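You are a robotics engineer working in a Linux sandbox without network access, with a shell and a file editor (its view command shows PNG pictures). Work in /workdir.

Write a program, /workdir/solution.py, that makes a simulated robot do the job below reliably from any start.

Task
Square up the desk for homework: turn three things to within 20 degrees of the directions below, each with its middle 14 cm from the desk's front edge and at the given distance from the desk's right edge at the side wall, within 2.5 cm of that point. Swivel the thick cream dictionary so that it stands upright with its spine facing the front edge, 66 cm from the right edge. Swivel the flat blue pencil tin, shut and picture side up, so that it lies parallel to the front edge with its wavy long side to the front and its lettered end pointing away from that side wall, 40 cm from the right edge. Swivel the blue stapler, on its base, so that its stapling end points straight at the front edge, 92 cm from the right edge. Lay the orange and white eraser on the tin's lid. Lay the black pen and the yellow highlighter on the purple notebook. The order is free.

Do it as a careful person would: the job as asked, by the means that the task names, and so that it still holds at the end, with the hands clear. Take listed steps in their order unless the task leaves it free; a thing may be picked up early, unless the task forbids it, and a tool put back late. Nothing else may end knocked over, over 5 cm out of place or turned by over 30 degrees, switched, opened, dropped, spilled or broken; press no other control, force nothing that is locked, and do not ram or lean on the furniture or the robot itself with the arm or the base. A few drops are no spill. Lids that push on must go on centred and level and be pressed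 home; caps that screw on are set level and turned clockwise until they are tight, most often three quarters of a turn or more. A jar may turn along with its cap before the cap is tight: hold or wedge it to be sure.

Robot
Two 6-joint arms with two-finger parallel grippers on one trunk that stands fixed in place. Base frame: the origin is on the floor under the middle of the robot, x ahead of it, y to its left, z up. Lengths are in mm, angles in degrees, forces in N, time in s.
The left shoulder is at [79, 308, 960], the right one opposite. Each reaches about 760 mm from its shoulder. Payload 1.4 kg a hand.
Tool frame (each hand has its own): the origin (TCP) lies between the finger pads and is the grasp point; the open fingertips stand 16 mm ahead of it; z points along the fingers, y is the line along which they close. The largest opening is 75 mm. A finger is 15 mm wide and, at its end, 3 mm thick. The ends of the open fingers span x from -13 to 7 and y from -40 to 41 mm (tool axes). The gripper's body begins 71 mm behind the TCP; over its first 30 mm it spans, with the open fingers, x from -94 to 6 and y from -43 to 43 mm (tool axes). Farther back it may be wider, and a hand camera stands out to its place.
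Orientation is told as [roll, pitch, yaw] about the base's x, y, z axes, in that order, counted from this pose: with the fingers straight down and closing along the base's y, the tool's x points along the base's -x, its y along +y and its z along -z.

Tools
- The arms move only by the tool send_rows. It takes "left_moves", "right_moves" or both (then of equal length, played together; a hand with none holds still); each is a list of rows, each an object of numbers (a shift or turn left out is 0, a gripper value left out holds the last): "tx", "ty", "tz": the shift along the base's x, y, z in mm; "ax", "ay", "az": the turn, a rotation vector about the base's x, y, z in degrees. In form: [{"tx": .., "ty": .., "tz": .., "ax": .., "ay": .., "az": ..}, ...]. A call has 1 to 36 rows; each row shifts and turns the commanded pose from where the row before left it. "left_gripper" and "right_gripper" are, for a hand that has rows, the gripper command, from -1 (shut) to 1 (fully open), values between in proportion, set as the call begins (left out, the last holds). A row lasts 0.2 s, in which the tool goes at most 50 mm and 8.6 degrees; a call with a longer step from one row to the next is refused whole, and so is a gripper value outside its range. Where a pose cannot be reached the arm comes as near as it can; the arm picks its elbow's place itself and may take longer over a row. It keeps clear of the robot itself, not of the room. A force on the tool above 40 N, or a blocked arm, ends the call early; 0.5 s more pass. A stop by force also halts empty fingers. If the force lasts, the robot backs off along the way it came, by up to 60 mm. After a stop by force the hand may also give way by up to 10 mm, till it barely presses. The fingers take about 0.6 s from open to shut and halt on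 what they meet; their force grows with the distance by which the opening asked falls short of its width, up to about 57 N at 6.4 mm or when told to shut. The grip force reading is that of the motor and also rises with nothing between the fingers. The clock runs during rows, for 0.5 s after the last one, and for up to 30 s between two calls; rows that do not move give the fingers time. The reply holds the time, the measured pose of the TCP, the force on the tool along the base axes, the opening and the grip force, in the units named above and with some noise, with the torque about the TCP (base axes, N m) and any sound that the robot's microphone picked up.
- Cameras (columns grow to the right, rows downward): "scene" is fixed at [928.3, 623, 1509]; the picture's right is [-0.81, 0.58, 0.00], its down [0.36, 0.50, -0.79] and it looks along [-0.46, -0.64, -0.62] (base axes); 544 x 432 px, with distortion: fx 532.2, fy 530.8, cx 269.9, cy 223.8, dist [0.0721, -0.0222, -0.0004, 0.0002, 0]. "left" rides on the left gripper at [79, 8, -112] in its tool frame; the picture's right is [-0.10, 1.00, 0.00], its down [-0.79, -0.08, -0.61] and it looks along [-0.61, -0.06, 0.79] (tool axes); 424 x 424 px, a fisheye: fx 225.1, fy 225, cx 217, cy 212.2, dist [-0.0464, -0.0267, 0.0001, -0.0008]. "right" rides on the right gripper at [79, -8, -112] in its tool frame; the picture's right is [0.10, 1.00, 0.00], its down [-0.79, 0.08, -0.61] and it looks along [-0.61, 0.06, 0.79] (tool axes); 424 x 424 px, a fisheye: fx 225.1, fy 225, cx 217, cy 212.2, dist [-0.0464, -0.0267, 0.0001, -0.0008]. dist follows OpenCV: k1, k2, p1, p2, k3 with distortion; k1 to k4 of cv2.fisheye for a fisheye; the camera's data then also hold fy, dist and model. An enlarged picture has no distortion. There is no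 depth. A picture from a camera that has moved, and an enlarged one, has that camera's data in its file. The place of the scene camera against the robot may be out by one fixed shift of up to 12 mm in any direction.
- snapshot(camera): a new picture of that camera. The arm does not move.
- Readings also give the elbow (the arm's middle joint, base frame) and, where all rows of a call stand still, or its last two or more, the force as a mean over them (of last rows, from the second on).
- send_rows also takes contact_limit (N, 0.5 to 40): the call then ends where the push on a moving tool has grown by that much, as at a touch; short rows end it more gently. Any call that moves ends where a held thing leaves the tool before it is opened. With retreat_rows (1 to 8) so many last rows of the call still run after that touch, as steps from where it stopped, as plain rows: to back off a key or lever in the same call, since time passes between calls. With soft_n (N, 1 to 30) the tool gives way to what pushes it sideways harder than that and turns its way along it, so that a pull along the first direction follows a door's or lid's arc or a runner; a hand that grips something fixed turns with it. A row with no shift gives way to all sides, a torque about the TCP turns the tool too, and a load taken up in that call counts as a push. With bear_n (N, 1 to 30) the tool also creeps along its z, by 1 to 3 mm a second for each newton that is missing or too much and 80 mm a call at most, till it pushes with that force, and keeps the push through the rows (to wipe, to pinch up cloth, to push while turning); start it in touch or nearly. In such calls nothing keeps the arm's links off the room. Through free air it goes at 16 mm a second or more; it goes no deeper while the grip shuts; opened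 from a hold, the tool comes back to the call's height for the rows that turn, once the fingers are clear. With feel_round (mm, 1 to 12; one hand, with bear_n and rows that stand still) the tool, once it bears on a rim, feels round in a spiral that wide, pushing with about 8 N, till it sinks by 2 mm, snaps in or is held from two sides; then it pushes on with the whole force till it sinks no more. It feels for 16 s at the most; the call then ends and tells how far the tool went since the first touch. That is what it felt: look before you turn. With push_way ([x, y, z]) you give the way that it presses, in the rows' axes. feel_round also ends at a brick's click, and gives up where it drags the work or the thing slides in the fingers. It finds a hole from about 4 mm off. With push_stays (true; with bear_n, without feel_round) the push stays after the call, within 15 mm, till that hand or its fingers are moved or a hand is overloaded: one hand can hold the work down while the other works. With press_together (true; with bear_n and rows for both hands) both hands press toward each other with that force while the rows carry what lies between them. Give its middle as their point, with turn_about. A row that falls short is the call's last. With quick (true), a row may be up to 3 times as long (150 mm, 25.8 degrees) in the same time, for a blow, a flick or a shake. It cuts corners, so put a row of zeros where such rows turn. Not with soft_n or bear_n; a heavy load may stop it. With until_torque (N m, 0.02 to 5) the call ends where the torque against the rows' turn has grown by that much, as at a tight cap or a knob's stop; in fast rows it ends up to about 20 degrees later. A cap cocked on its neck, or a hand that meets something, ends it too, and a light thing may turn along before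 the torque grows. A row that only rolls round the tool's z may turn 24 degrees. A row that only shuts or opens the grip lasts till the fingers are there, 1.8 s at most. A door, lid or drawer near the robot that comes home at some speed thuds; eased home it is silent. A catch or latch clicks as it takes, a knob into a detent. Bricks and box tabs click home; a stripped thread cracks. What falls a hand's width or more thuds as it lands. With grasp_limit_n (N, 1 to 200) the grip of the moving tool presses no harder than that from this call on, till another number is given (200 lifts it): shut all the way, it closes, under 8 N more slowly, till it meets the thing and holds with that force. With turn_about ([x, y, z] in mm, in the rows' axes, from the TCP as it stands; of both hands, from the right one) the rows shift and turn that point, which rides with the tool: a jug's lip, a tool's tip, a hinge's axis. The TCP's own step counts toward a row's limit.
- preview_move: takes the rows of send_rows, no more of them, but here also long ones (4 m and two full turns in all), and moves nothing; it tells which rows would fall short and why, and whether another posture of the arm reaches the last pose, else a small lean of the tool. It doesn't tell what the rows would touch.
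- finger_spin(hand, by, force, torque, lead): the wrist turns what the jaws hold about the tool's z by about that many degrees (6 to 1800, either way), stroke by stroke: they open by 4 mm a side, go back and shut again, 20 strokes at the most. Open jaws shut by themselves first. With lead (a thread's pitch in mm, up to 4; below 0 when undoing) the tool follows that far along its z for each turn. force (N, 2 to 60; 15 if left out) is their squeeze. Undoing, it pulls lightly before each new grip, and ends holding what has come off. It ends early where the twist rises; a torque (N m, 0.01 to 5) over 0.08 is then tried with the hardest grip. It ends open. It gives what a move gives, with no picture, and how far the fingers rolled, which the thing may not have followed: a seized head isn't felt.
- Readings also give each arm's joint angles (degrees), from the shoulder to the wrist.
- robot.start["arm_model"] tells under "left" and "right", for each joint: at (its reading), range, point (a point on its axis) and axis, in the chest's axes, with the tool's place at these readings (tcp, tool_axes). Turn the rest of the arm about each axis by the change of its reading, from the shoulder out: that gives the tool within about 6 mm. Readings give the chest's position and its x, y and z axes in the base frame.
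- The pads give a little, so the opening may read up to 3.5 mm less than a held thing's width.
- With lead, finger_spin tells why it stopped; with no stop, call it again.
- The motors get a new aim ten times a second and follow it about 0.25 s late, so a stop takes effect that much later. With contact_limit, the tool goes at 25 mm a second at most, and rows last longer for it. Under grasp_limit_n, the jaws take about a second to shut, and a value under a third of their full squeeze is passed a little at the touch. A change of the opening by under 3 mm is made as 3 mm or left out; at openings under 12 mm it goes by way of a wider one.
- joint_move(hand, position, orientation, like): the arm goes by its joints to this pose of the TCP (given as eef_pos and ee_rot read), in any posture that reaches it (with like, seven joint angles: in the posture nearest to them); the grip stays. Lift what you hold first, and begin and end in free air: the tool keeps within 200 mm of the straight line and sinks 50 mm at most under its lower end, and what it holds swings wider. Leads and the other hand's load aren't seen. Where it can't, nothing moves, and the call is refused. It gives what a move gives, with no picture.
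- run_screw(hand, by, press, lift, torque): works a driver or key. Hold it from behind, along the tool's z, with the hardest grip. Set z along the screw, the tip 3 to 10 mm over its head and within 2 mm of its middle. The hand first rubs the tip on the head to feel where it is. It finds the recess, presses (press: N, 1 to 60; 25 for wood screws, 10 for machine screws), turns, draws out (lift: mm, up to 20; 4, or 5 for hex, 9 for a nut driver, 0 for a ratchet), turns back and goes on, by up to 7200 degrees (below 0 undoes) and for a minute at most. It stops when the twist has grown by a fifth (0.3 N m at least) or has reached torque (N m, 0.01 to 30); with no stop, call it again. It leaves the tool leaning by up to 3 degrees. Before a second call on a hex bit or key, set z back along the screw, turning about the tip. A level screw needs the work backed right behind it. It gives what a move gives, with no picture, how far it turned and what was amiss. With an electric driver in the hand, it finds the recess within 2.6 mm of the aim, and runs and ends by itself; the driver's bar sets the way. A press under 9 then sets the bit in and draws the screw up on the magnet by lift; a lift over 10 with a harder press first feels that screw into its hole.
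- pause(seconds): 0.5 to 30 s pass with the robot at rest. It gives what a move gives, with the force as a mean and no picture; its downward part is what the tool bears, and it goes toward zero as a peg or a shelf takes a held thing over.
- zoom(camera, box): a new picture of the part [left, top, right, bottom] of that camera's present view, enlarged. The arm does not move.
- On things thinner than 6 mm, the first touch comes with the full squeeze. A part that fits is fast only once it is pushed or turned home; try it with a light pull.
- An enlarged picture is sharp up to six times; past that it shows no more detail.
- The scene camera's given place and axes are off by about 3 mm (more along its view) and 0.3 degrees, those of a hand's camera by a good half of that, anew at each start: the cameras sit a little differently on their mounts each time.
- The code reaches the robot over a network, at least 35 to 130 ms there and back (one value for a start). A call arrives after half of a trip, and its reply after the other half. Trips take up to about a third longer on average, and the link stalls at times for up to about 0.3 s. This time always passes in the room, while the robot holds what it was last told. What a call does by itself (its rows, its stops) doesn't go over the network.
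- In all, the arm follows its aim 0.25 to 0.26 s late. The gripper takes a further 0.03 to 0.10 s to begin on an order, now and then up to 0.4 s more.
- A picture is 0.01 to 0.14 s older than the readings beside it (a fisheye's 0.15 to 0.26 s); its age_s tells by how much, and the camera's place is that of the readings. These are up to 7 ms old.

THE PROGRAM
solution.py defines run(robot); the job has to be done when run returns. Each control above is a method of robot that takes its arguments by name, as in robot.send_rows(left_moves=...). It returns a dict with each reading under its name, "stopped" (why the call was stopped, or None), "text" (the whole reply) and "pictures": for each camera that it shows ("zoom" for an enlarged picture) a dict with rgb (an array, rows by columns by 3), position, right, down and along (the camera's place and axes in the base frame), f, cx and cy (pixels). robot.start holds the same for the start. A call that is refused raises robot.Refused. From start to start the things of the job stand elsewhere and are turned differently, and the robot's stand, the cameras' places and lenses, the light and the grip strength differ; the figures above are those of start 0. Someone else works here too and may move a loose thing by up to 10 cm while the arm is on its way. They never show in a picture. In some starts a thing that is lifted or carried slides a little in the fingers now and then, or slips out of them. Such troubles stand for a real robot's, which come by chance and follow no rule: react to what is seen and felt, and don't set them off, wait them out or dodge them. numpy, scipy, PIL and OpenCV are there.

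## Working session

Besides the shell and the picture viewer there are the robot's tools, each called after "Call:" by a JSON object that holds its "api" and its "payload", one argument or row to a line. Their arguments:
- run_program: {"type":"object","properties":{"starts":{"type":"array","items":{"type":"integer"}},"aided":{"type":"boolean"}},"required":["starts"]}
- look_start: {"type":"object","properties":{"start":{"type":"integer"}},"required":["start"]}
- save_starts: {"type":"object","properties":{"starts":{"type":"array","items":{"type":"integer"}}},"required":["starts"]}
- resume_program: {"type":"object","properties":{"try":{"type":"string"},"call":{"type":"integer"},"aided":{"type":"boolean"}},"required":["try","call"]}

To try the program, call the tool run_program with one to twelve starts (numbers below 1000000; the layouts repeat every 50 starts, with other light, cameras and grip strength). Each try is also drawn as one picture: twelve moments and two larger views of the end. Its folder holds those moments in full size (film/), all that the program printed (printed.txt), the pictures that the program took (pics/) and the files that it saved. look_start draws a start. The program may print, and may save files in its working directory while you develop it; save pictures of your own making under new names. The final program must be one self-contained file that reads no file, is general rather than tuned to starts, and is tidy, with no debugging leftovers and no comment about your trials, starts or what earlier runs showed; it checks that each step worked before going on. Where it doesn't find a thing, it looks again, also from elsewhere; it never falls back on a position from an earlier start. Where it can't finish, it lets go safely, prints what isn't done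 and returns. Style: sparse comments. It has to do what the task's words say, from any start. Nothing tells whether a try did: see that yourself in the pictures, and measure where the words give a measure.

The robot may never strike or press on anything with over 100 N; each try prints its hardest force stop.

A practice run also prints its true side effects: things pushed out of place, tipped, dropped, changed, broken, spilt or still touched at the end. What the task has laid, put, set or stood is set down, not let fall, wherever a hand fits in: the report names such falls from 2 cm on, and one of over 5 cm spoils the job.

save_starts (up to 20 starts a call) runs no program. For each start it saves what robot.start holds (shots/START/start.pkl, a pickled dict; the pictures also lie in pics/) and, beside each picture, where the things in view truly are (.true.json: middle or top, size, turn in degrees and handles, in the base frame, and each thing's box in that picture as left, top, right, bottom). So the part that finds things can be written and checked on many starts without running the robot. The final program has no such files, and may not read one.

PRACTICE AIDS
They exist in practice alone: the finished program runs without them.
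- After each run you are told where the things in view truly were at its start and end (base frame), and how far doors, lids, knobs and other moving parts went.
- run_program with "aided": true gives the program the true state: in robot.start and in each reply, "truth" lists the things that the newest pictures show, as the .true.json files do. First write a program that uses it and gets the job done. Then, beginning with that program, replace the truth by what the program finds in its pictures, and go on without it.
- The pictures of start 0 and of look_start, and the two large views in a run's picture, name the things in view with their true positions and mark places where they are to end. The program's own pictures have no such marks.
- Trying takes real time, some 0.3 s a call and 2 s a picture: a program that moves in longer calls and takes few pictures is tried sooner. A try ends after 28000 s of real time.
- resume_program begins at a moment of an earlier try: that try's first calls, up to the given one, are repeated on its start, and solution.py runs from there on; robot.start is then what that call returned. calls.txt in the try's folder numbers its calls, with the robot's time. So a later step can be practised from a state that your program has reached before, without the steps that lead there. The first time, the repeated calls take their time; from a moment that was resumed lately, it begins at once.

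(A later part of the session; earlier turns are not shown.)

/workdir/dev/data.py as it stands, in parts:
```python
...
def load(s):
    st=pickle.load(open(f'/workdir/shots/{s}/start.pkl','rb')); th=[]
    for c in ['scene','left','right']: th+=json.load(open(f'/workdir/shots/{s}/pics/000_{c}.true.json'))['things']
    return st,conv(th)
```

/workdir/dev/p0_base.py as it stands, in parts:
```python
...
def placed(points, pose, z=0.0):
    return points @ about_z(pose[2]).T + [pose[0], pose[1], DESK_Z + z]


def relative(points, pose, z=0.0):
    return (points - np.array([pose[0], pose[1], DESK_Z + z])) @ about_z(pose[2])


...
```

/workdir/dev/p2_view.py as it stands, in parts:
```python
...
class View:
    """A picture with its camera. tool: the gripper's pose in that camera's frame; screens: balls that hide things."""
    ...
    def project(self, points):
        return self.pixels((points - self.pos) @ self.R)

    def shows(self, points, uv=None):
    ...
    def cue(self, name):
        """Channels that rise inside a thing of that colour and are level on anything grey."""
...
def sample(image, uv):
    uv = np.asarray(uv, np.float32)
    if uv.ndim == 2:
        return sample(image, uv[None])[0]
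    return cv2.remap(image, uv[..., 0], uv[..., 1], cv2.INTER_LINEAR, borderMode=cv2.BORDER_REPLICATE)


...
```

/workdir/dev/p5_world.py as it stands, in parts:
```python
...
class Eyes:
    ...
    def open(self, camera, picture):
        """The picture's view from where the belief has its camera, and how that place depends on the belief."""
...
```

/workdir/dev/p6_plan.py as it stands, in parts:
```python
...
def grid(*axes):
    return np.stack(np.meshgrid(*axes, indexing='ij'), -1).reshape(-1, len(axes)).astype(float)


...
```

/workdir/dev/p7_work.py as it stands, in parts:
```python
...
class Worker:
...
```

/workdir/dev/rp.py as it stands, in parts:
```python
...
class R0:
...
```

View /workdir/v/m.png

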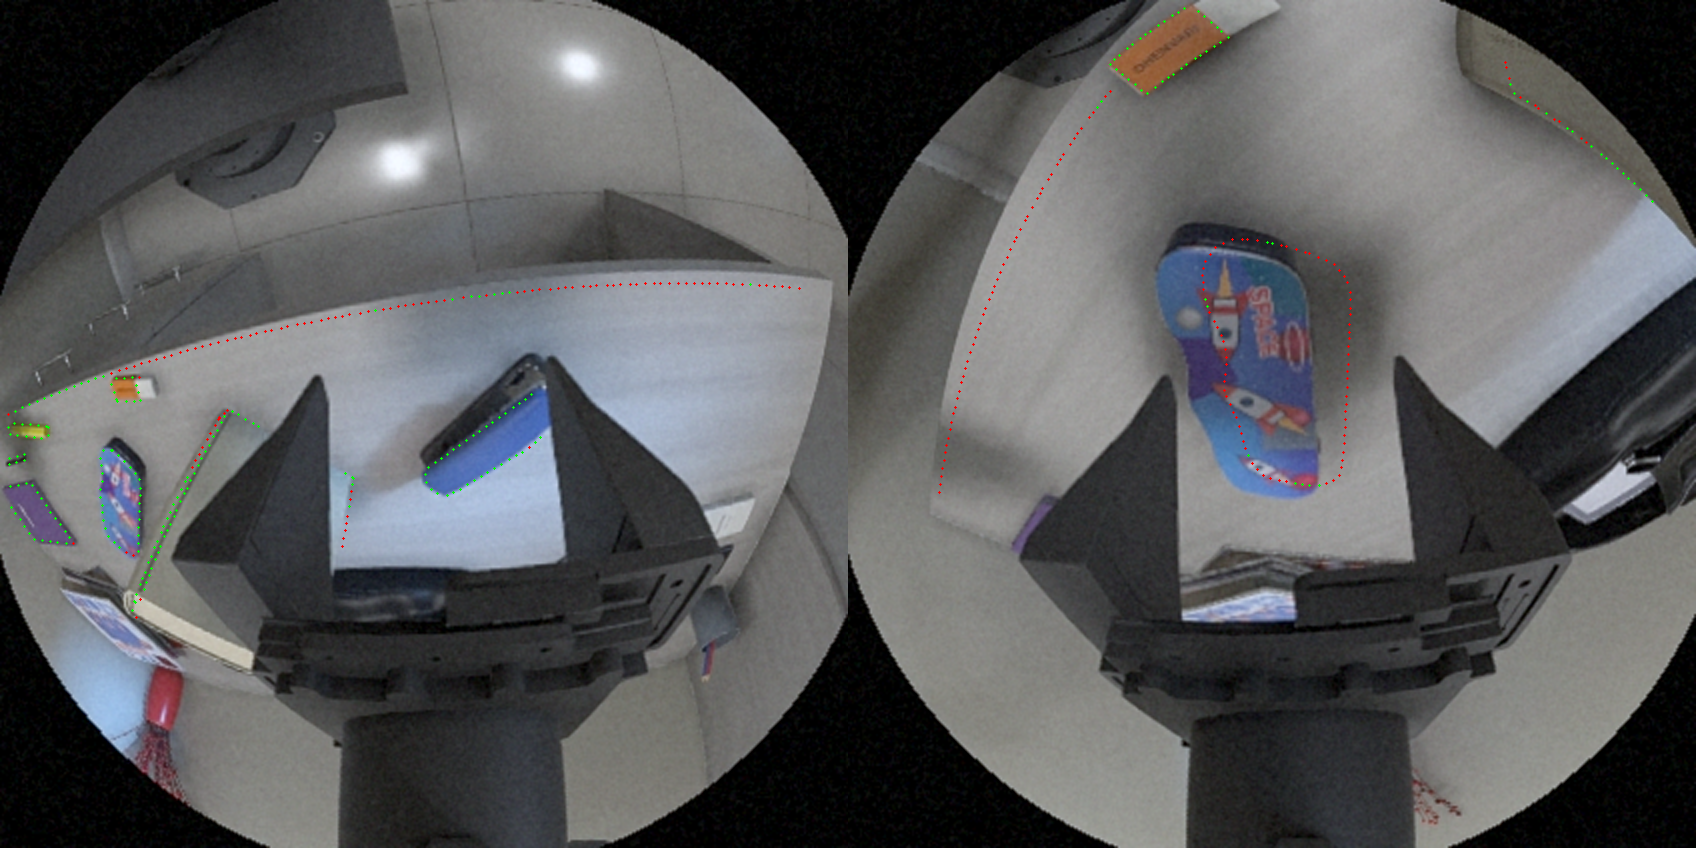

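```bash
cd /workdir/dev; python3 - <<'E'
from rp import *
import glob
acc=[]
for run in sorted(glob.glob('../runs/010_*')):
    log,views=pickle.load(open(run+'/log.pkl','rb'))
    w=Worker(R0(log[0][2]))
    for v in views:
        if v[1]=='scene': continue
        desk=v[4]['desk'][:3]; eye=relative(v[2],desk)
        if eye[0]>-60: continue
        pic=log[v[0]][2]['pictures'].get(v[1]) if log[v[0]][0]=='snapshot' else log[0][2]['pictures'][v[1]]
        view=View(pic,w.eyes.gain[v[1]],w.eyes.mount[v[1]]); view.pos,view.R=v[2],v[3]
        ys=eye[1]+np.arange(-150,150,4.); zs=np.arange(-60,30,1.)
        P=placed(grid([0],ys,zs),desk); ok=view.shows(P).reshape(len(ys),-1).all(1)
        if ok.sum()<30: continue
        L=np.log(sample(view.cue('light'),view.project(P))).reshape(len(ys),-1)[ok]
        g=np.median(np.diff(L,axis=1),0)
        from scipy.signal import find_peaks
        pk=find_peaks(np.abs(g),height=0.004)[0]; pk=sorted(pk,key=lambda i:-abs(g[i]))[:3]
        print(run[-8:],v[0],v[1][0],eye.round(),[(int(zs[i]),round(float(g[i])*100,1)) for i in sorted(pk)])
E
```

```text
_start10 5 r [-200.  356.  330.] [(-41, 1.0), (-6, 7.1), (18, -0.6)]
_start10 5 l [-234.  973.  328.] [(-56, 4.3), (-54, 4.3), (-5, 7.4)]
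_start11 5 r [-118.  311.  366.] [(-5, 3.3)]
_start11 5 l [-109.  987.  326.] [(-57, 0.7), (-28, 2.2), (-26, 2.4)]
_start12 5 r [-182.  312.  349.] [(-37, 1.0), (-15, -0.5), (-4, 6.7)]
_start12 5 l [-224.  986.  321.] [(-55, 3.4), (-40, 1.8), (-8, 6.7)]
0_start5 5 r [-210.  439.  331.] [(-51, -0.7), (-39, 1.5), (-7, 6.4)]
0_start5 5 l [-225. 1035.  324.] [(-48, 2.1), (-14, 5.3)]
0_start6 5 r [-147.  401.  339.] [(-5, 5.6)]
0_start6 5 l [-174. 1006.  330.] [(-38, 3.5), (-5, 5.7), (26, 0.5)]
0_start7 5 r [-110.  323.  328.] [(-5, 3.8)]
0_start7 5 l [-128.  934.  326.] [(-27, 2.4), (-25, 2.2), (-17, 0.9)]
0_start8 5 r [-213.  378.  334.] [(-39, 0.9), (-6, 8.7), (26, -0.9)]
0_start8 5 l [-219. 1004.  335.] [(-58, 1.7), (-29, -0.4), (-20, 7.1)]
0_start8 118 r [-114.  538.  118.] [(-56, 1.9), (-37, 5.6), (-3, 21.3)]
0_start8 120 r [-92. 557.  71.] [(-59, 3.7), (-36, 7.7), (-2, 29.0)]
0_start8 125 r [-91. 556.  51.] [(-36, 11.2), (-1, 28.4), (22, 2.0)]
0_start9 5 r [-123.  327.  328.] [(-4, 3.4)]
0_start9 5 l [-178.  987.  322.] [(-50, 3.3), (-14, 4.0)]
```

```bash
cd /workdir; ls; ls runs | tail -20; cat dev/build.sh; cat dev/p0_base.py dev/p1_shapes.py
```

```text
dev
dev_bak1
pics
runs
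shots
solution.py
start0
tab.py
v
007_start116
007_start13
007_start17
007_start19
007_start3
007_start56
007_start6
008_start0
009_start1
009_start2
009_start3
009_start4
010_start10
010_start11
010_start12
010_start5
010_start6
010_start7
010_start8
010_start9
#!/bin/sh
cd /workdir/dev; cat p0_base.py p1_shapes.py p2_view.py p3_find.py p4_arm.py p5_world.py p6_plan.py p7_work.py > ../solution.py
[ "$1" = final ] || cat devtail.py >> ../solution.py
"""Square up the desk: swivel the dictionary, tin and stapler into place and lay the small things on top."""
from collections import namedtuple
from contextlib import suppress
from itertools import chain

import cv2
import numpy as np
from scipy.sparse.csgraph import shortest_path
from scipy.spatial import ConvexHull
from scipy.spatial.transform import Rotation

DESK_Z = 780.0
UP = np.array([0.0, 0.0, 1.0])
DOWN = np.diag([-1.0, 1.0, -1.0])


# ---------------------------------------------------------------- geometry

def turn(v):
    return cv2.Rodrigues(np.radians(np.asarray(v, float)))[0]


def turn_of(R):
    return Rotation.from_matrix(R).as_rotvec(degrees=True)


def about_z(a):
    c, s = np.cos(np.radians(a)), np.sin(np.radians(a))
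    o = np.zeros_like(c)
    return np.stack([c, -s, o, s, c, o, o, o, o + 1], -1).reshape(*o.shape, 3, 3)


def wrap(a, period=360.0):
    return (a + period / 2) % period - period / 2


def unit(v):
    return v / (np.linalg.norm(v, axis=-1, keepdims=True) + 1e-9)


def box(x0, x1, y0, y1, z0, z1):
    return np.array([(x, y, z) for x in (x0, x1) for y in (y0, y1) for z in (z0, z1)], float)


def rod(half, radius, sides):
    a = (np.arange(sides) + 0.5) * 2 * np.pi / sides
    r = radius / np.cos(np.pi / sides)
    return np.array([(x, r * np.sin(t), radius - r * np.cos(t)) for x in (-half, half) for t in a])


def flat(outline, z):
    return np.c_[np.array(outline, float), np.full(len(outline), float(z))]


def placed(points, pose, z=0.0):
    return points @ about_z(pose[2]).T + [pose[0], pose[1], DESK_Z + z]


def relative(points, pose, z=0.0):
    return (points - np.array([pose[0], pose[1], DESK_Z + z])) @ about_z(pose[2])


def faces(points):
    return np.unique(ConvexHull(points).equations.round(4), axis=0)


def along_edges(starts, ends, step):
    """Points about step apart on the given segments, with their directions."""
    length = np.linalg.norm(ends - starts, axis=1)
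    total = np.cumsum(length)
    n = max(2, int(total[-1] / step))
    s = (np.arange(n) + 0.5) * total[-1] / n
    i = np.searchsorted(total, s)
    way = unit(ends - starts)[i]
    return ends[i] - way * (total[i] - s)[:, None], way


def blocked(eye, points, planes, grow=0.0):
    """Which of the lines from eye to the points pass through a convex body."""
    n, room = planes[:, :3], grow - planes[:, 3] - planes[:, :3] @ eye
    rate = (points - eye) @ n.T
    t = room / np.where(np.abs(rate) < 1e-9, 1e-9, rate)
    enter = np.where(rate < 0, t, 0.0).max(-1)
    leave = np.where(rate >= 0, t, 1.0).min(-1)
    return np.maximum(enter, 0.0) < np.minimum(leave, 1.0)


# ---------------------------------------------------------------- what things look like
# Each shape has its middle at the origin, its length along x and its foot at z = 0.
# The dictionary's spine, the tin's lettering and the stapler's mouth are at -x.

TIN_LID = [(-115, -12), (-112, -20), (-105, -26), (-98, -28.5), (-87, -30), (-76, -30), (-64, -27.3), (-53, -26.7),
           (-42, -28), (-18, -34), (-10, -34), (15, -31.3), (51, -32.5), (71, -30.5), (86, -27.3), (93, -23.5),
           (103, -11), (112, 4), (115, 14), (112.5, 23), (106, 29.5), (99, 32), (76, 34), (-82, 34), (-92, 30.7),
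           (-98, 26.5), (-106, 13.5), (-113, -3)]
COVER = [(-105, -71), (-102, -74), (102, -74), (105, -71), (105, 71), (102, 74), (-102, 74), (-105, 71)]
SOLE = [(x * a, y * b) for x, y in ((75, 10), (72, 16), (66, 19)) for a in (-1, 1) for b in (-1, 1)]
# Sections of the stapler's blue shell: x, half width, lower edge, crown.
SHELL = [(-69.6, 7.5, 47, 51), (-63, 15.3, 43, 55), (-30, 17.6, 41, 59), (10, 17, 35, 52), (64, 16.4, 27, 43.6),
         (70, 10, 31, 39.6)]


def shell(sections):
    return np.array([(x, side * w * a, low + (top - low) * b) for x, w, low, top in sections
                     for a, b in ((1, 0), (0.97, 0.5), (0.75, 0.85), (0.3, 1)) for side in (-1, 1)])


class Shape:
    def __init__(self, cue, size, skin, level, solid=True, ends=360):
        self.cue, self.size, self.skin, self.level, self.solid, self.ends = cue, size, skin, level, solid, ends
        self.body = box(-size[0] / 2, size[0] / 2, -size[1] / 2, size[1] / 2, 0, size[2])
        self.planes = faces(self.body)
        self.middle = (skin.min(0) + skin.max(0)) / 2 * [1, 1, 0]

    def contour(self, eye, step):
        """Points and directions (anticlockwise from above) of the coloured part's rim, as seen from eye."""
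        ring = self.skin
        if self.solid:
            drop = np.maximum(eye[2] - ring[:, 2:], 1.0)
            ring = ring[cv2.convexHull(((ring[:, :2] - eye[:2]) / drop).astype(np.float32), returnPoints=False)[:, 0]]
        return along_edges(ring, np.roll(ring, -1, 0), step)


class SleeveShape(Shape):
    def contour(self, eye, step):
        starts, ends = self.skin.copy(), np.roll(self.skin, -1, 0)
        near = (starts[:, 1] == ends[:, 1]) & (eye[1] / starts[:, 1] > 1)
        starts[near, 2] = ends[near, 2] = 1.5
        return along_edges(starts, ends, step * 0.6)


class BookShape(Shape):
    def contour(self, eye, step):
        low, top = self.skin, self.skin + UP * self.size[2]
        side = np.roll(low, -1, 0) - low
        seen = np.einsum('ij,ij->i', np.cross(side, UP), eye - low) > 0
        rim = seen | (eye[2] > top[0, 2])
        upright = seen != np.roll(seen, 1)
        upright |= seen & (np.abs(low[:, 1]) > 25)
        starts = np.r_[low[seen], top[rim], low[upright]]
        ends = np.r_[(low + side)[seen], (top + side)[rim], top[upright]]
        return along_edges(starts, ends, step * 1.5)


class DeskShape(Shape):
    def contour(self, eye, step):
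        return along_edges(np.array([[0.0, 1300, 0]]), np.zeros((1, 3)), step * 1.5)


SHAPES = {
    'desk': DeskShape('any', (1, 1, 1), np.zeros((1, 3)), 0),
    'book': BookShape('any', (150, 52, 215),
                      flat([(-69.5, -26), (75, -26), (75, 26), (-69.5, 26), (-74.5, 10), (-74.5, -10)], 0), 215),
    'notebook': Shape('purple', (210, 152, 13), flat(COVER, 13), 13, solid=False, ends=180),
    'tin': Shape('blue', (230, 68, 25), flat(TIN_LID, 23), 24, solid=False),
    'stapler': Shape('blue', (150, 38, 59), shell(SHELL), 44),
    'sole': Shape('dark', (150, 38, 8), np.r_[flat(SOLE, 0), flat(SOLE, 7)], 7),
    'highlighter': Shape('yellow', (120, 17, 17), rod(60, 8.5, 8), 9, ends=180),
    'eraser': SleeveShape('orange', (62, 22, 12), flat([(-29.5, -11), (7, -11), (7, 11), (-29.5, 11)], 12), 9),
    'pen': Shape('dark', (142, 11, 10), rod(58, 5, 12), 5, ends=180),
}

# The gripper in its tool frame. A finger is given outward from its pad.
FINGER = np.array([(-4, 0, 17), (3, 0, 17), (-4, 4, 17), (3, 4, 17), (7, 0, 0), (2, 0, -58), (2, 31, -58),
                   (-50, 0, -70), (-50, 38, -70), (-20, 0, 0)], float)
PALM = box(-94, 3, -66, 66, -200, -60)


def gripper_planes(width):
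    return [faces((FINGER + [0, width / 2, 0]) * [1, side, 1]) for side in (-1, 1)] + [faces(PALM)]
```

```bash
cd /workdir; cat dev/p2_view.py dev/p3_find.py
```

```text
# ---------------------------------------------------------------- pictures

def white_balance(rgb):
    px = rgb.reshape(-1, 3).astype(np.float32)
    px = px[px.mean(1) > np.percentile(px.mean(1), 55)]
    return 1 / np.median(px / px.mean(1, keepdims=True), axis=0)


class View:
    """A picture with its camera. tool: the gripper's pose in that camera's frame; screens: balls that hide things."""

    def __init__(self, picture, gain, tool=None, width=75.0):
        self.rgb = picture['rgb'].astype(np.float32) * gain.astype(np.float32)
        self.size = np.array(self.rgb.shape[1::-1])
        self.f = np.array([picture['f'], picture.get('fy', picture['f'])])
        self.c = np.array([picture['cx'], picture['cy']])
        self.model, self.dist = picture.get('model'), picture.get('dist')
        u, _, v = np.linalg.svd(np.stack([picture['right'], picture['down'], picture['along']], 1))
        self.pos, self.R = np.array(picture['position'], float), u @ v
        self.tool = tool
        self.gripper = gripper_planes(width) if tool else []
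        self.screens = np.zeros((0, 4))
        self.maps = {}

    def pixels(self, q):
        if self.model == 'fisheye':
            r = np.hypot(q[..., 0], q[..., 1]) + 1e-9
            t = np.minimum(np.arctan2(r, q[..., 2]), 1.3)
            n = q[..., :2] * (t * np.polyval([*self.dist[::-1], 1], t * t) / r)[..., None]
        else:
            n = q[..., :2] / np.maximum(q[..., 2:], 1.0)
            if self.model:
                k1, k2, p1, p2, k3 = self.dist
                x, y = n[..., 0], n[..., 1]
                r2 = np.minimum(x * x + y * y, 1.5)
                n = n * np.polyval([k3, k2, k1, 1], r2)[..., None] + np.stack(
                    [2 * p1 * x * y + p2 * (r2 + 2 * x * x), p1 * (r2 + 2 * y * y) + 2 * p2 * x * y], -1)
        return n * self.f + self.c

    def project(self, points):
        return self.pixels((points - self.pos) @ self.R)

    def shows(self, points, uv=None):
        uv = self.project(points) if uv is None else uv
        ok = ((uv > 3) & (uv < self.size - 4)).all(-1)
        if self.model == 'fisheye':
            ok &= np.linalg.norm(uv - self.c, axis=-1) < 216
        if len(self.screens):
            rays, to = unit(points - self.pos), self.screens[:, :3] - self.pos
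            far = np.linalg.norm(to, axis=1)
            ok &= (rays @ to.T < np.sqrt(np.maximum(far ** 2 - self.screens[:, 3] ** 2, 0))).all(-1)
        if self.tool:
            at, axes = self.tool
            eye, points = -at @ axes, ((points - self.pos) @ self.R - at) @ axes
            for planes in self.gripper:
                ok &= ~blocked(eye, points, planes, 2.5)
        return ok

    def cue(self, name):
        """Channels that rise inside a thing of that colour and are level on anything grey."""
        if name not in self.maps:
            r, g, b = np.moveaxis(cv2.GaussianBlur(self.rgb, (0, 0), 0.7), -1, 0)
            self.maps[name] = {
                'light': lambda: np.maximum(np.maximum(r, g), b) + 12,
                'yellow': lambda: np.minimum(r, g) - b,
                'orange': lambda: r - (g + b) / 2,
                'purple': lambda: (r + b) / 2 - g,
                'blue': lambda: np.maximum(b - r, 0.7 * (r - g)),
                'dark': lambda: -self.cue('light'),
                'any': lambda: np.stack([(r + g + b) / 3, r + g - 2 * b], -1),
            }[name]()
        return self.maps[name]

    def likeness(self, name):
        """0 to 1: how much each pixel has that colour."""
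        key = name + '?'
        if key not in self.maps:
            r, g, b = np.moveaxis(cv2.GaussianBlur(self.rgb, (0, 0), 0.8), -1, 0) / self.cue('light')
            self.maps[key] = {
                'yellow': lambda: ramp(np.minimum(r, g) - b, 0.2, 0.4) * ramp(g - r, -0.25, -0.12),
                'orange': lambda: ramp(r - b, 0.3, 0.48) * ramp(r - g, 0.18, 0.3) * ramp(g - b, 0.03, 0.14),
                'purple': lambda: ramp(np.minimum(r, b) - g, 0.04, 0.13) * ramp(b - r, -0.05, 0.05),
                'blue': lambda: ramp(b - r, 0.3, 0.45) * ramp(g - r, -0.05, 0.05),
                'cream': lambda: ramp(r + g - 2 * b, 0.08, 0.2) * ramp(b - g, -0.4, -0.3) * ramp(g - r, -0.25, -0.15),
                'gaudy': lambda: ramp(np.maximum(b - r, r - g), 0.25, 0.42),
            }[name]()
        return self.maps[key]


def ramp(v, low, high):
    return np.clip((v - low) / (high - low), 0, 1).astype(np.float32)


def sample(image, uv):
    uv = np.asarray(uv, np.float32)
    if uv.ndim == 2:
        return sample(image, uv[None])[0]
    return cv2.remap(image, uv[..., 0], uv[..., 1], cv2.INTER_LINEAR, borderMode=cv2.BORDER_REPLICATE)


def find_edges(view, cue, uv, normals, reach):
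    """How far along each normal the picture's edge lies, and how distinct it is (0 to 1)."""
    t = np.arange(-reach - 2, reach + 3, dtype=float)
    tangents = normals[:, ::-1] * [1, -1]
    line = uv[:, None] + t[None, :, None] * normals[:, None]
    image = view.cue(cue)
    profile = sum(sample(image, line + k * tangents[:, None]) for k in (-1.3, 0, 1.3)) / 3
    light = sample(view.cue('light'), line)
    light = np.maximum(light[:, :-2], light[:, 2:])
    fall = profile[:, :-2] - profile[:, 2:]
    fall = np.linalg.norm(fall, axis=-1) * 1.8 if cue == 'any' else np.maximum(fall, 0)
    strength = fall / light
    mid = fall[:, 1:-1]
    score = np.where((mid >= fall[:, :-2]) & (mid >= fall[:, 2:]), np.sqrt(strength[:, 1:-1]), 0)
    if reach > 4 and cue not in ('any', 'dark'):
        like = sample(view.likeness('gaudy' if cue == 'blue' else cue), np.concatenate(
            [line[:, 2:-2] + k * normals[:, None] for k in (-2.5, 3, 7)]))
        inside, outside, beyond = np.split(like, 3)
        score = score * (0.1 + inside) * (1.1 - np.maximum(outside, beyond))
    score = score * np.exp(-(t[2:-2] / reach) ** 2)
    rows, i = np.arange(len(uv)), score.argmax(1)
    a, b, c = (fall[rows, i + k] for k in range(3))
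    offset = t[i + 2] + np.clip((a - c) / np.minimum(2 * (a - 2 * b + c), -1e-6), -0.6, 0.6)
    return offset, ramp(strength[rows, i + 1], 0.035, 0.11) * (score[rows, i] > 0)


class Mark:
    """A thing as one picture sees it."""

    def __init__(self, name, pose, z=0.0):
        self.name, self.shape, self.pose, self.z = name, SHAPES[name], np.array(pose, float), z
        self.count, self.seen, self.support = 0, 0.0, 0.0

    def worth(self):
        return self.support * (1 + self.seen)

    def covers(self, points, inset=0.0):
        return (np.abs(relative(points, self.pose)[..., :2]) < self.shape.body[-1, :2] - inset).all(-1)

    def hides(self, view, points, grow=2.0):
        if self.name == 'desk':
            return np.zeros(points.shape[:-1], bool)
        return blocked(relative(view.pos, self.pose, self.z), relative(points, self.pose, self.z),
                       self.shape.planes, grow)

    def measure(self, view, others, reach):
        eye = relative(view.pos, self.pose, self.z)
        points, ways = self.shape.contour(eye, 2.0)
        world = placed(points, self.pose, self.z)
        uv = view.project(world)
        run = np.cumsum(np.minimum(np.linalg.norm(np.diff(uv, axis=0, prepend=uv[:1]), axis=1), 4.0)) // 4
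        keep = np.diff(run, prepend=-1) > 0
        points, ways, world, uv = points[keep], ways[keep], world[keep], uv[keep]
        ok = view.shows(world, uv)
        for other in others:
            if other is not self and (other.z + other.shape.size[2] > self.z + self.shape.level + 1):
                ok &= ~other.hides(view, world)
        self.count, self.seen, self.support = int(ok.sum()), ok.mean(), 0.0
        if self.count < 6:
            return None
        step = view.project(placed(points + ways, self.pose, self.z))[ok] - uv[ok]
        normals = unit(step)[:, ::-1] * [-1, 1]
        offset, weight = find_edges(view, self.shape.cue, uv[ok], normals, reach)
        self.support = float(np.mean(weight * np.exp(-(offset / 2.2) ** 2)))
        return points[ok], uv[ok] + offset[:, None] * normals, normals, weight


def fit(view, marks, prior, reaches, bystanders=(), start=None):
    """Move the camera and the marks until their contours lie on the picture's edges.
    The unknowns are the camera's shift and turn, then x, y and yaw of each mark; prior is their covariance.
    Returns their change and their new covariance."""
    pos, R, poses = view.pos, view.R, [m.pose.copy() for m in marks]
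    stiffness = np.linalg.inv(prior)

    def apply(x):
        view.pos, view.R = pos + x[:3], turn(x[3:6]) @ R
        for k, m in enumerate(marks):
            m.pose = poses[k] + x[6 + 3 * k:9 + 3 * k]

    x, H = np.zeros(len(prior)) if start is None else start, stiffness
    apply(x)
    for reach in reaches:
        found = [m.measure(view, [*marks, *bystanders], reach) for m in marks]
        for scale in (0.6, 0.35, 0.25):
            H, g = stiffness.copy(), -stiffness @ x
            for k, (m, edges) in enumerate(zip(marks, found)):
                if edges is None:
                    continue
                points, target, normals, weight = edges
                world = placed(points, m.pose, m.z)
                uv = view.project(world)
                slope = np.stack([((view.project(world + 0.1 * e) - uv) * normals).sum(1) * 10 for e in np.eye(3)], 1)
                spin = np.radians(np.cross(world - view.pos, slope))
                swivel = np.radians(np.cross(world - [*m.pose[:2], 0], slope))[:, 2:]
                J = np.c_[-slope, -spin, slope[:, :2], swivel]
                miss = ((target - uv) * normals).sum(1)
                noise = 0.6 ** 2 + (0.5 * np.linalg.norm(slope, axis=1)) ** 2
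                w = weight / (1 + miss ** 2 / (noise + (scale * reach) ** 2)) ** 2
                w = w / (noise + (0.15 * reach) ** 2) / (1 + len(w) / 40)
                i = np.r_[0:6, 6 + 3 * k:9 + 3 * k]
                H[np.ix_(i, i)] += (J.T * w) @ J
                g[i] += J.T @ (w * miss)
            x = x + np.linalg.solve(H, g)
            apply(x)
    for m in marks:
        m.measure(view, [*marks, *bystanders], 4)
    return x, np.linalg.inv(H)


# ---------------------------------------------------------------- finding things

def height_of(base):
    return base.shape.size[2] if base else 0


def peaks(score, count, floor, apart):
    score, found = score.copy(), []
    while len(found) < count and score.max() > floor:
        i, j = np.unravel_index(score.argmax(), score.shape)
        found.append((i, j))
        score[max(0, i - apart):i + apart + 1, max(0, j - apart):j + apart + 1] = floor
    return found


def guesses(view, name, area, base, marks):
    """Poses on the desk, or on base, at which the picture has a patch of the thing's colour and outline."""
    shape = SHAPES[name]
    res = 2.0 if shape.size[1] < 30 else 4.0
    x, y = np.meshgrid(np.arange(area[0], area[1], res), np.arange(area[2], area[3], res), indexing='ij')
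    points = np.stack([x, y, np.full(x.shape, DESK_Z + shape.level + height_of(base))], -1)
    uv = view.project(points)
    ok = view.shows(points, uv)
    for m in marks:
        ok &= m.covers(points, 8) if m is base else ~m.hides(view, points, 7 if name == 'pen' else 2)
    if ok.sum() < 50:
        return []
    if name == 'pen':
        light = sample(view.cue('light'), uv)
        like = ramp(1 - light / cv2.morphologyEx(light, cv2.MORPH_CLOSE, np.ones((13, 13))), 0.12, 0.35)
    elif name == 'book':
        like = sample(view.likeness('cream'), uv) * sample(view.cue('light'), uv)
        top = np.sort(like[ok])[-min(150, ok.sum())] + 1
        like = ramp(like, 0.65 * top, 0.9 * top)
    elif shape.cue == 'blue':
        blue = sample(view.cue('blue'), uv) / sample(view.cue('light'), uv)
        like = ramp(cv2.morphologyEx(blue, cv2.MORPH_TOPHAT, np.ones((25, 25))), 0.08, 0.22)
    else:
        like = sample(view.likeness(shape.cue), uv)
    outline = shape.skin[:, :2] - shape.middle[:2]
    if shape.solid:
        outline = cv2.convexHull(outline.astype(np.float32))[:, 0]
    half = int((np.abs(outline).max() + 25) / res)
    hit, spill = ((2 * like - 0.8) * ok).astype(np.float32), (like * ok).astype(np.float32)
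    scores, yaws = [], np.arange(0, 180, 12 if name == 'eraser' else 5)
    for yaw in yaws:
        inside = np.zeros((2 * half + 1,) * 2, np.uint8)
        corners = (outline @ about_z(yaw)[:2, :2].T / res + half)[:, ::-1]
        cv2.fillPoly(inside, [np.round(corners * 16).astype(np.int32)], 1, shift=4)
        ring = cv2.dilate(inside, np.ones((9, 9))) - cv2.dilate(inside, np.ones((3, 3)))
        scores.append(cv2.filter2D(hit, -1, inside / inside.sum(), borderType=cv2.BORDER_CONSTANT)
                      - cv2.filter2D(spill, -1, ring / ring.sum(), borderType=cv2.BORDER_CONSTANT))
    scores = np.array(scores)
    best = scores.max(0)
    return [np.array([area[0] + i * res, area[2] + j * res, yaws[scores[:, i, j].argmax()]])
            for i, j in peaks(best, 4, max(0.12, 0.4 * best.max()), int(20 / res))]


def patch(view, mark, others, x, y, z):
    """Colours and visibility on a grid of points in the thing's own frame."""
    points = placed(np.stack(np.meshgrid(x, y, z, indexing='ij'), -1).reshape(-1, 3).astype(float), mark.pose, mark.z)
    uv = view.project(points)
    ok = view.shows(points, uv)
    for other in others:
        if other.name != mark.name and other.z + other.shape.size[2] > mark.z + min(z) + 3:
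            ok &= ~other.hides(view, points)
    return sample(view.rgb, uv), ok


def spine_gap(view, mark, others, end):
    """How clearly the book's top has, at that end, the dark gap between pages and spine."""
    rgb, ok = patch(view, mark, others, end * np.arange(56, 80, 0.5), np.linspace(-12, 12, 5), [215])
    light = rgb.mean(1).reshape(-1, 5)
    gap = cv2.morphologyEx(light, cv2.MORPH_BLACKHAT, np.ones((21, 1))) / (np.median(light) + 5)
    return float(ramp(np.median(gap.max(0)), 0.05, 0.25)) if ok.all() else np.nan


def title(view, mark, others):
    """Positive if the cover in view has lettering just where it should, or none where it should not."""
    eye = relative(view.pos, mark.pose)
    side = np.sign(eye[1])
    squareness = (abs(eye[1]) - 26) / np.linalg.norm(eye - [0, 0, 130])
    rgb, ok = patch(view, mark, others, np.linspace(-45, 45, 31), [26 * side], np.arange(80, 190, 2.0))
    if squareness < 0.15 or ok.mean() < 0.6:
        return 0.0
    light = rgb.mean(1).reshape(31, -1)
    paper = cv2.morphologyEx(light, cv2.MORPH_CLOSE, np.ones((1, 15)))
    ink = np.percentile((1 - light / (paper + 5)).ravel()[ok], 93)
    return -side * (2 * ramp(ink, 0.1, 0.22) - 1) * min(1.0, 3 * squareness)


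def facing(view, mark, others):
    """Evidence that the thing points the way its pose says; it is lower if the thing is end for end."""
    if mark.name == 'tin':
        total = 0.0
        for side in (1, -1):
            rgb, ok = patch(view, mark, others, side * np.linspace(0, 80, 17), side * np.linspace(-27, -12, 5), [24])
            turquoise = ramp((rgb[:, 1] - rgb[:, 0]) / (rgb.max(1) + 12), 0.05, 0.2)
            total += side * np.mean((2 * turquoise - 1) * ok)
        return total + 3 * mark.support
    if mark.name == 'book':
        gaps = [spine_gap(view, mark, others, end) for end in (-1, 1)]
        return title(view, mark, others) + np.nan_to_num(gaps[0] - gaps[1])
    if mark.name == 'eraser':
        ends = [patch(view, mark, others, np.linspace(x, x + 14, 5), [-4, 0, 4], [12]) for x in (12, -50)]
        (white, seen), (beyond, seen_beyond) = ends
        return float(np.clip(3 * np.log((white.min(1).mean() + 9) / (beyond.min(1).mean() + 9)), -1, 1)
                     * seen.mean() * seen_beyond.mean())
    if mark.name == 'stapler':
        sole = Mark('sole', mark.pose, mark.z)
        sole.measure(view, others, 5)
        return 4 * sole.support + 3 * mark.support
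    return 0.0


def lies_free(view, mark, others):
    """Whether a dark streak has the same ground on both sides, unlike the dark side of another thing."""
    sides = [patch(view, mark, others, np.linspace(-50, 50, 15), [y], [5]) for y in (-13, 13)]
    tints = [np.median((rgb / (rgb.mean(1, keepdims=True) + 12))[ok], axis=0) for rgb, ok in sides if ok.sum() > 3]
    return len(tints) == 2 and np.abs(tints[0] - tints[1]).max() < 0.12


def spot(view, name, area, base, marks, hint):
    """Matches for a thing in this part of the picture, each with how sure its direction is.
    hint is a yaw that is thought likely, and how sure that is."""
    shape, pos, R, found = SHAPES[name], view.pos, view.R, []
    for pose in guesses(view, name, area, base, marks):
        scale = view.f[0] / np.linalg.norm(placed(np.zeros(3), pose) - view.pos)
        reaches, ways = [max(3, int(r * scale)) for r in (14, 10, 7, 4, 2)], []
        for yaw in pose[2] + np.arange(0, shape.ends, 180):
            mark = Mark(name, [*pose[:2], yaw] - about_z(yaw) @ shape.middle, height_of(base))
            fit(view, [mark], np.diag([1e-4] * 6 + [12, 12, 8]) ** 2, reaches, marks)
            view.pos, view.R = pos, R
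            ways.append((facing(view, mark, marks) + hint[1] * np.cos(np.radians(yaw - hint[0])) / 2, mark))
        ways.sort(key=lambda way: -way[0])
        liking, mark = ways[0]
        if mark.support > 0.68 and mark.count >= 14 and mark.seen > 0.4 and (name != 'pen' or lies_free(view, mark, marks)):
            found.append((mark, min(liking - ways[-1][0], 3.0)))
    return found


def plain_grid(view, pose, xs, ys):
    """Log colours on a grid in the frame of pose, and where it shows nothing colourful."""
    points = placed(np.stack(np.meshgrid(xs, ys, [0.0], indexing='ij'), -1)[:, :, 0], pose)
    uv = view.project(points)
    log = np.log(sample(view.rgb, uv) + 12)
    plain = view.shows(points, uv) & (np.ptp(log, axis=-1) < 0.4)
    return log, cv2.erode(plain.astype(np.uint8), np.ones((11, 11))) > 0


def front_edge(views):
    """A pose on the desk's front edge: of the long lines that the views share, the one next to the desk's top."""
    xs, yaws = np.arange(180, 560, 2.0), np.arange(-6, 6.1, 0.5)
    cover = np.zeros((len(yaws), len(xs) - 3))
    for k, yaw in enumerate(yaws):
        for view in views:
            log, plain = plain_grid(view, (0, 0, yaw), xs, np.arange(-550, 550, 3.0))
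            smooth = cv2.blur(log, (11, 2))
            step = ramp(np.linalg.norm(smooth[3:] - smooth[:-3], axis=-1), 0.04, 0.16) * plain[1:-2]
            cover[k] += step.sum(1) / np.maximum(plain[1:-2].sum(1), 170)
    cover = cv2.blur(cover, (3, 1))
    k, i = max(peaks(cover, 3, 0.85 * cover.max(), 12), key=lambda line: line[1])
    return about_z(yaws[k]) @ [xs[i + 1], 0, yaws[k]]


def wall_line(view, front):
    """How distinct the thin seam between the desk's top and the side wall is, and the corner that it gives."""
    ys, best = np.arange(-900, -200, 1.0), (-1.0, front)
    for pose in front + np.outer([-0.5, 0, 0.5], UP):
        log, plain = plain_grid(view, pose, np.arange(5, 340, 2.0), ys)
        light = cv2.blur(log.mean(-1), (2, 9))
        ridge = np.maximum(cv2.morphologyEx(light, cv2.MORPH_TOPHAT, np.ones((1, 11))),
                           cv2.morphologyEx(light, cv2.MORPH_BLACKHAT, np.ones((1, 11))))
        seam = (ramp(cv2.dilate(ridge, np.ones((1, 3))), 0.02, 0.09) * plain).sum(0) / np.maximum(plain.sum(0), 100)
        best = max(best, (seam.max(), front + about_z(pose[2]) @ [0, ys[seam.argmax()] - 2, 0]), key=lambda b: b[0])
    return best
```

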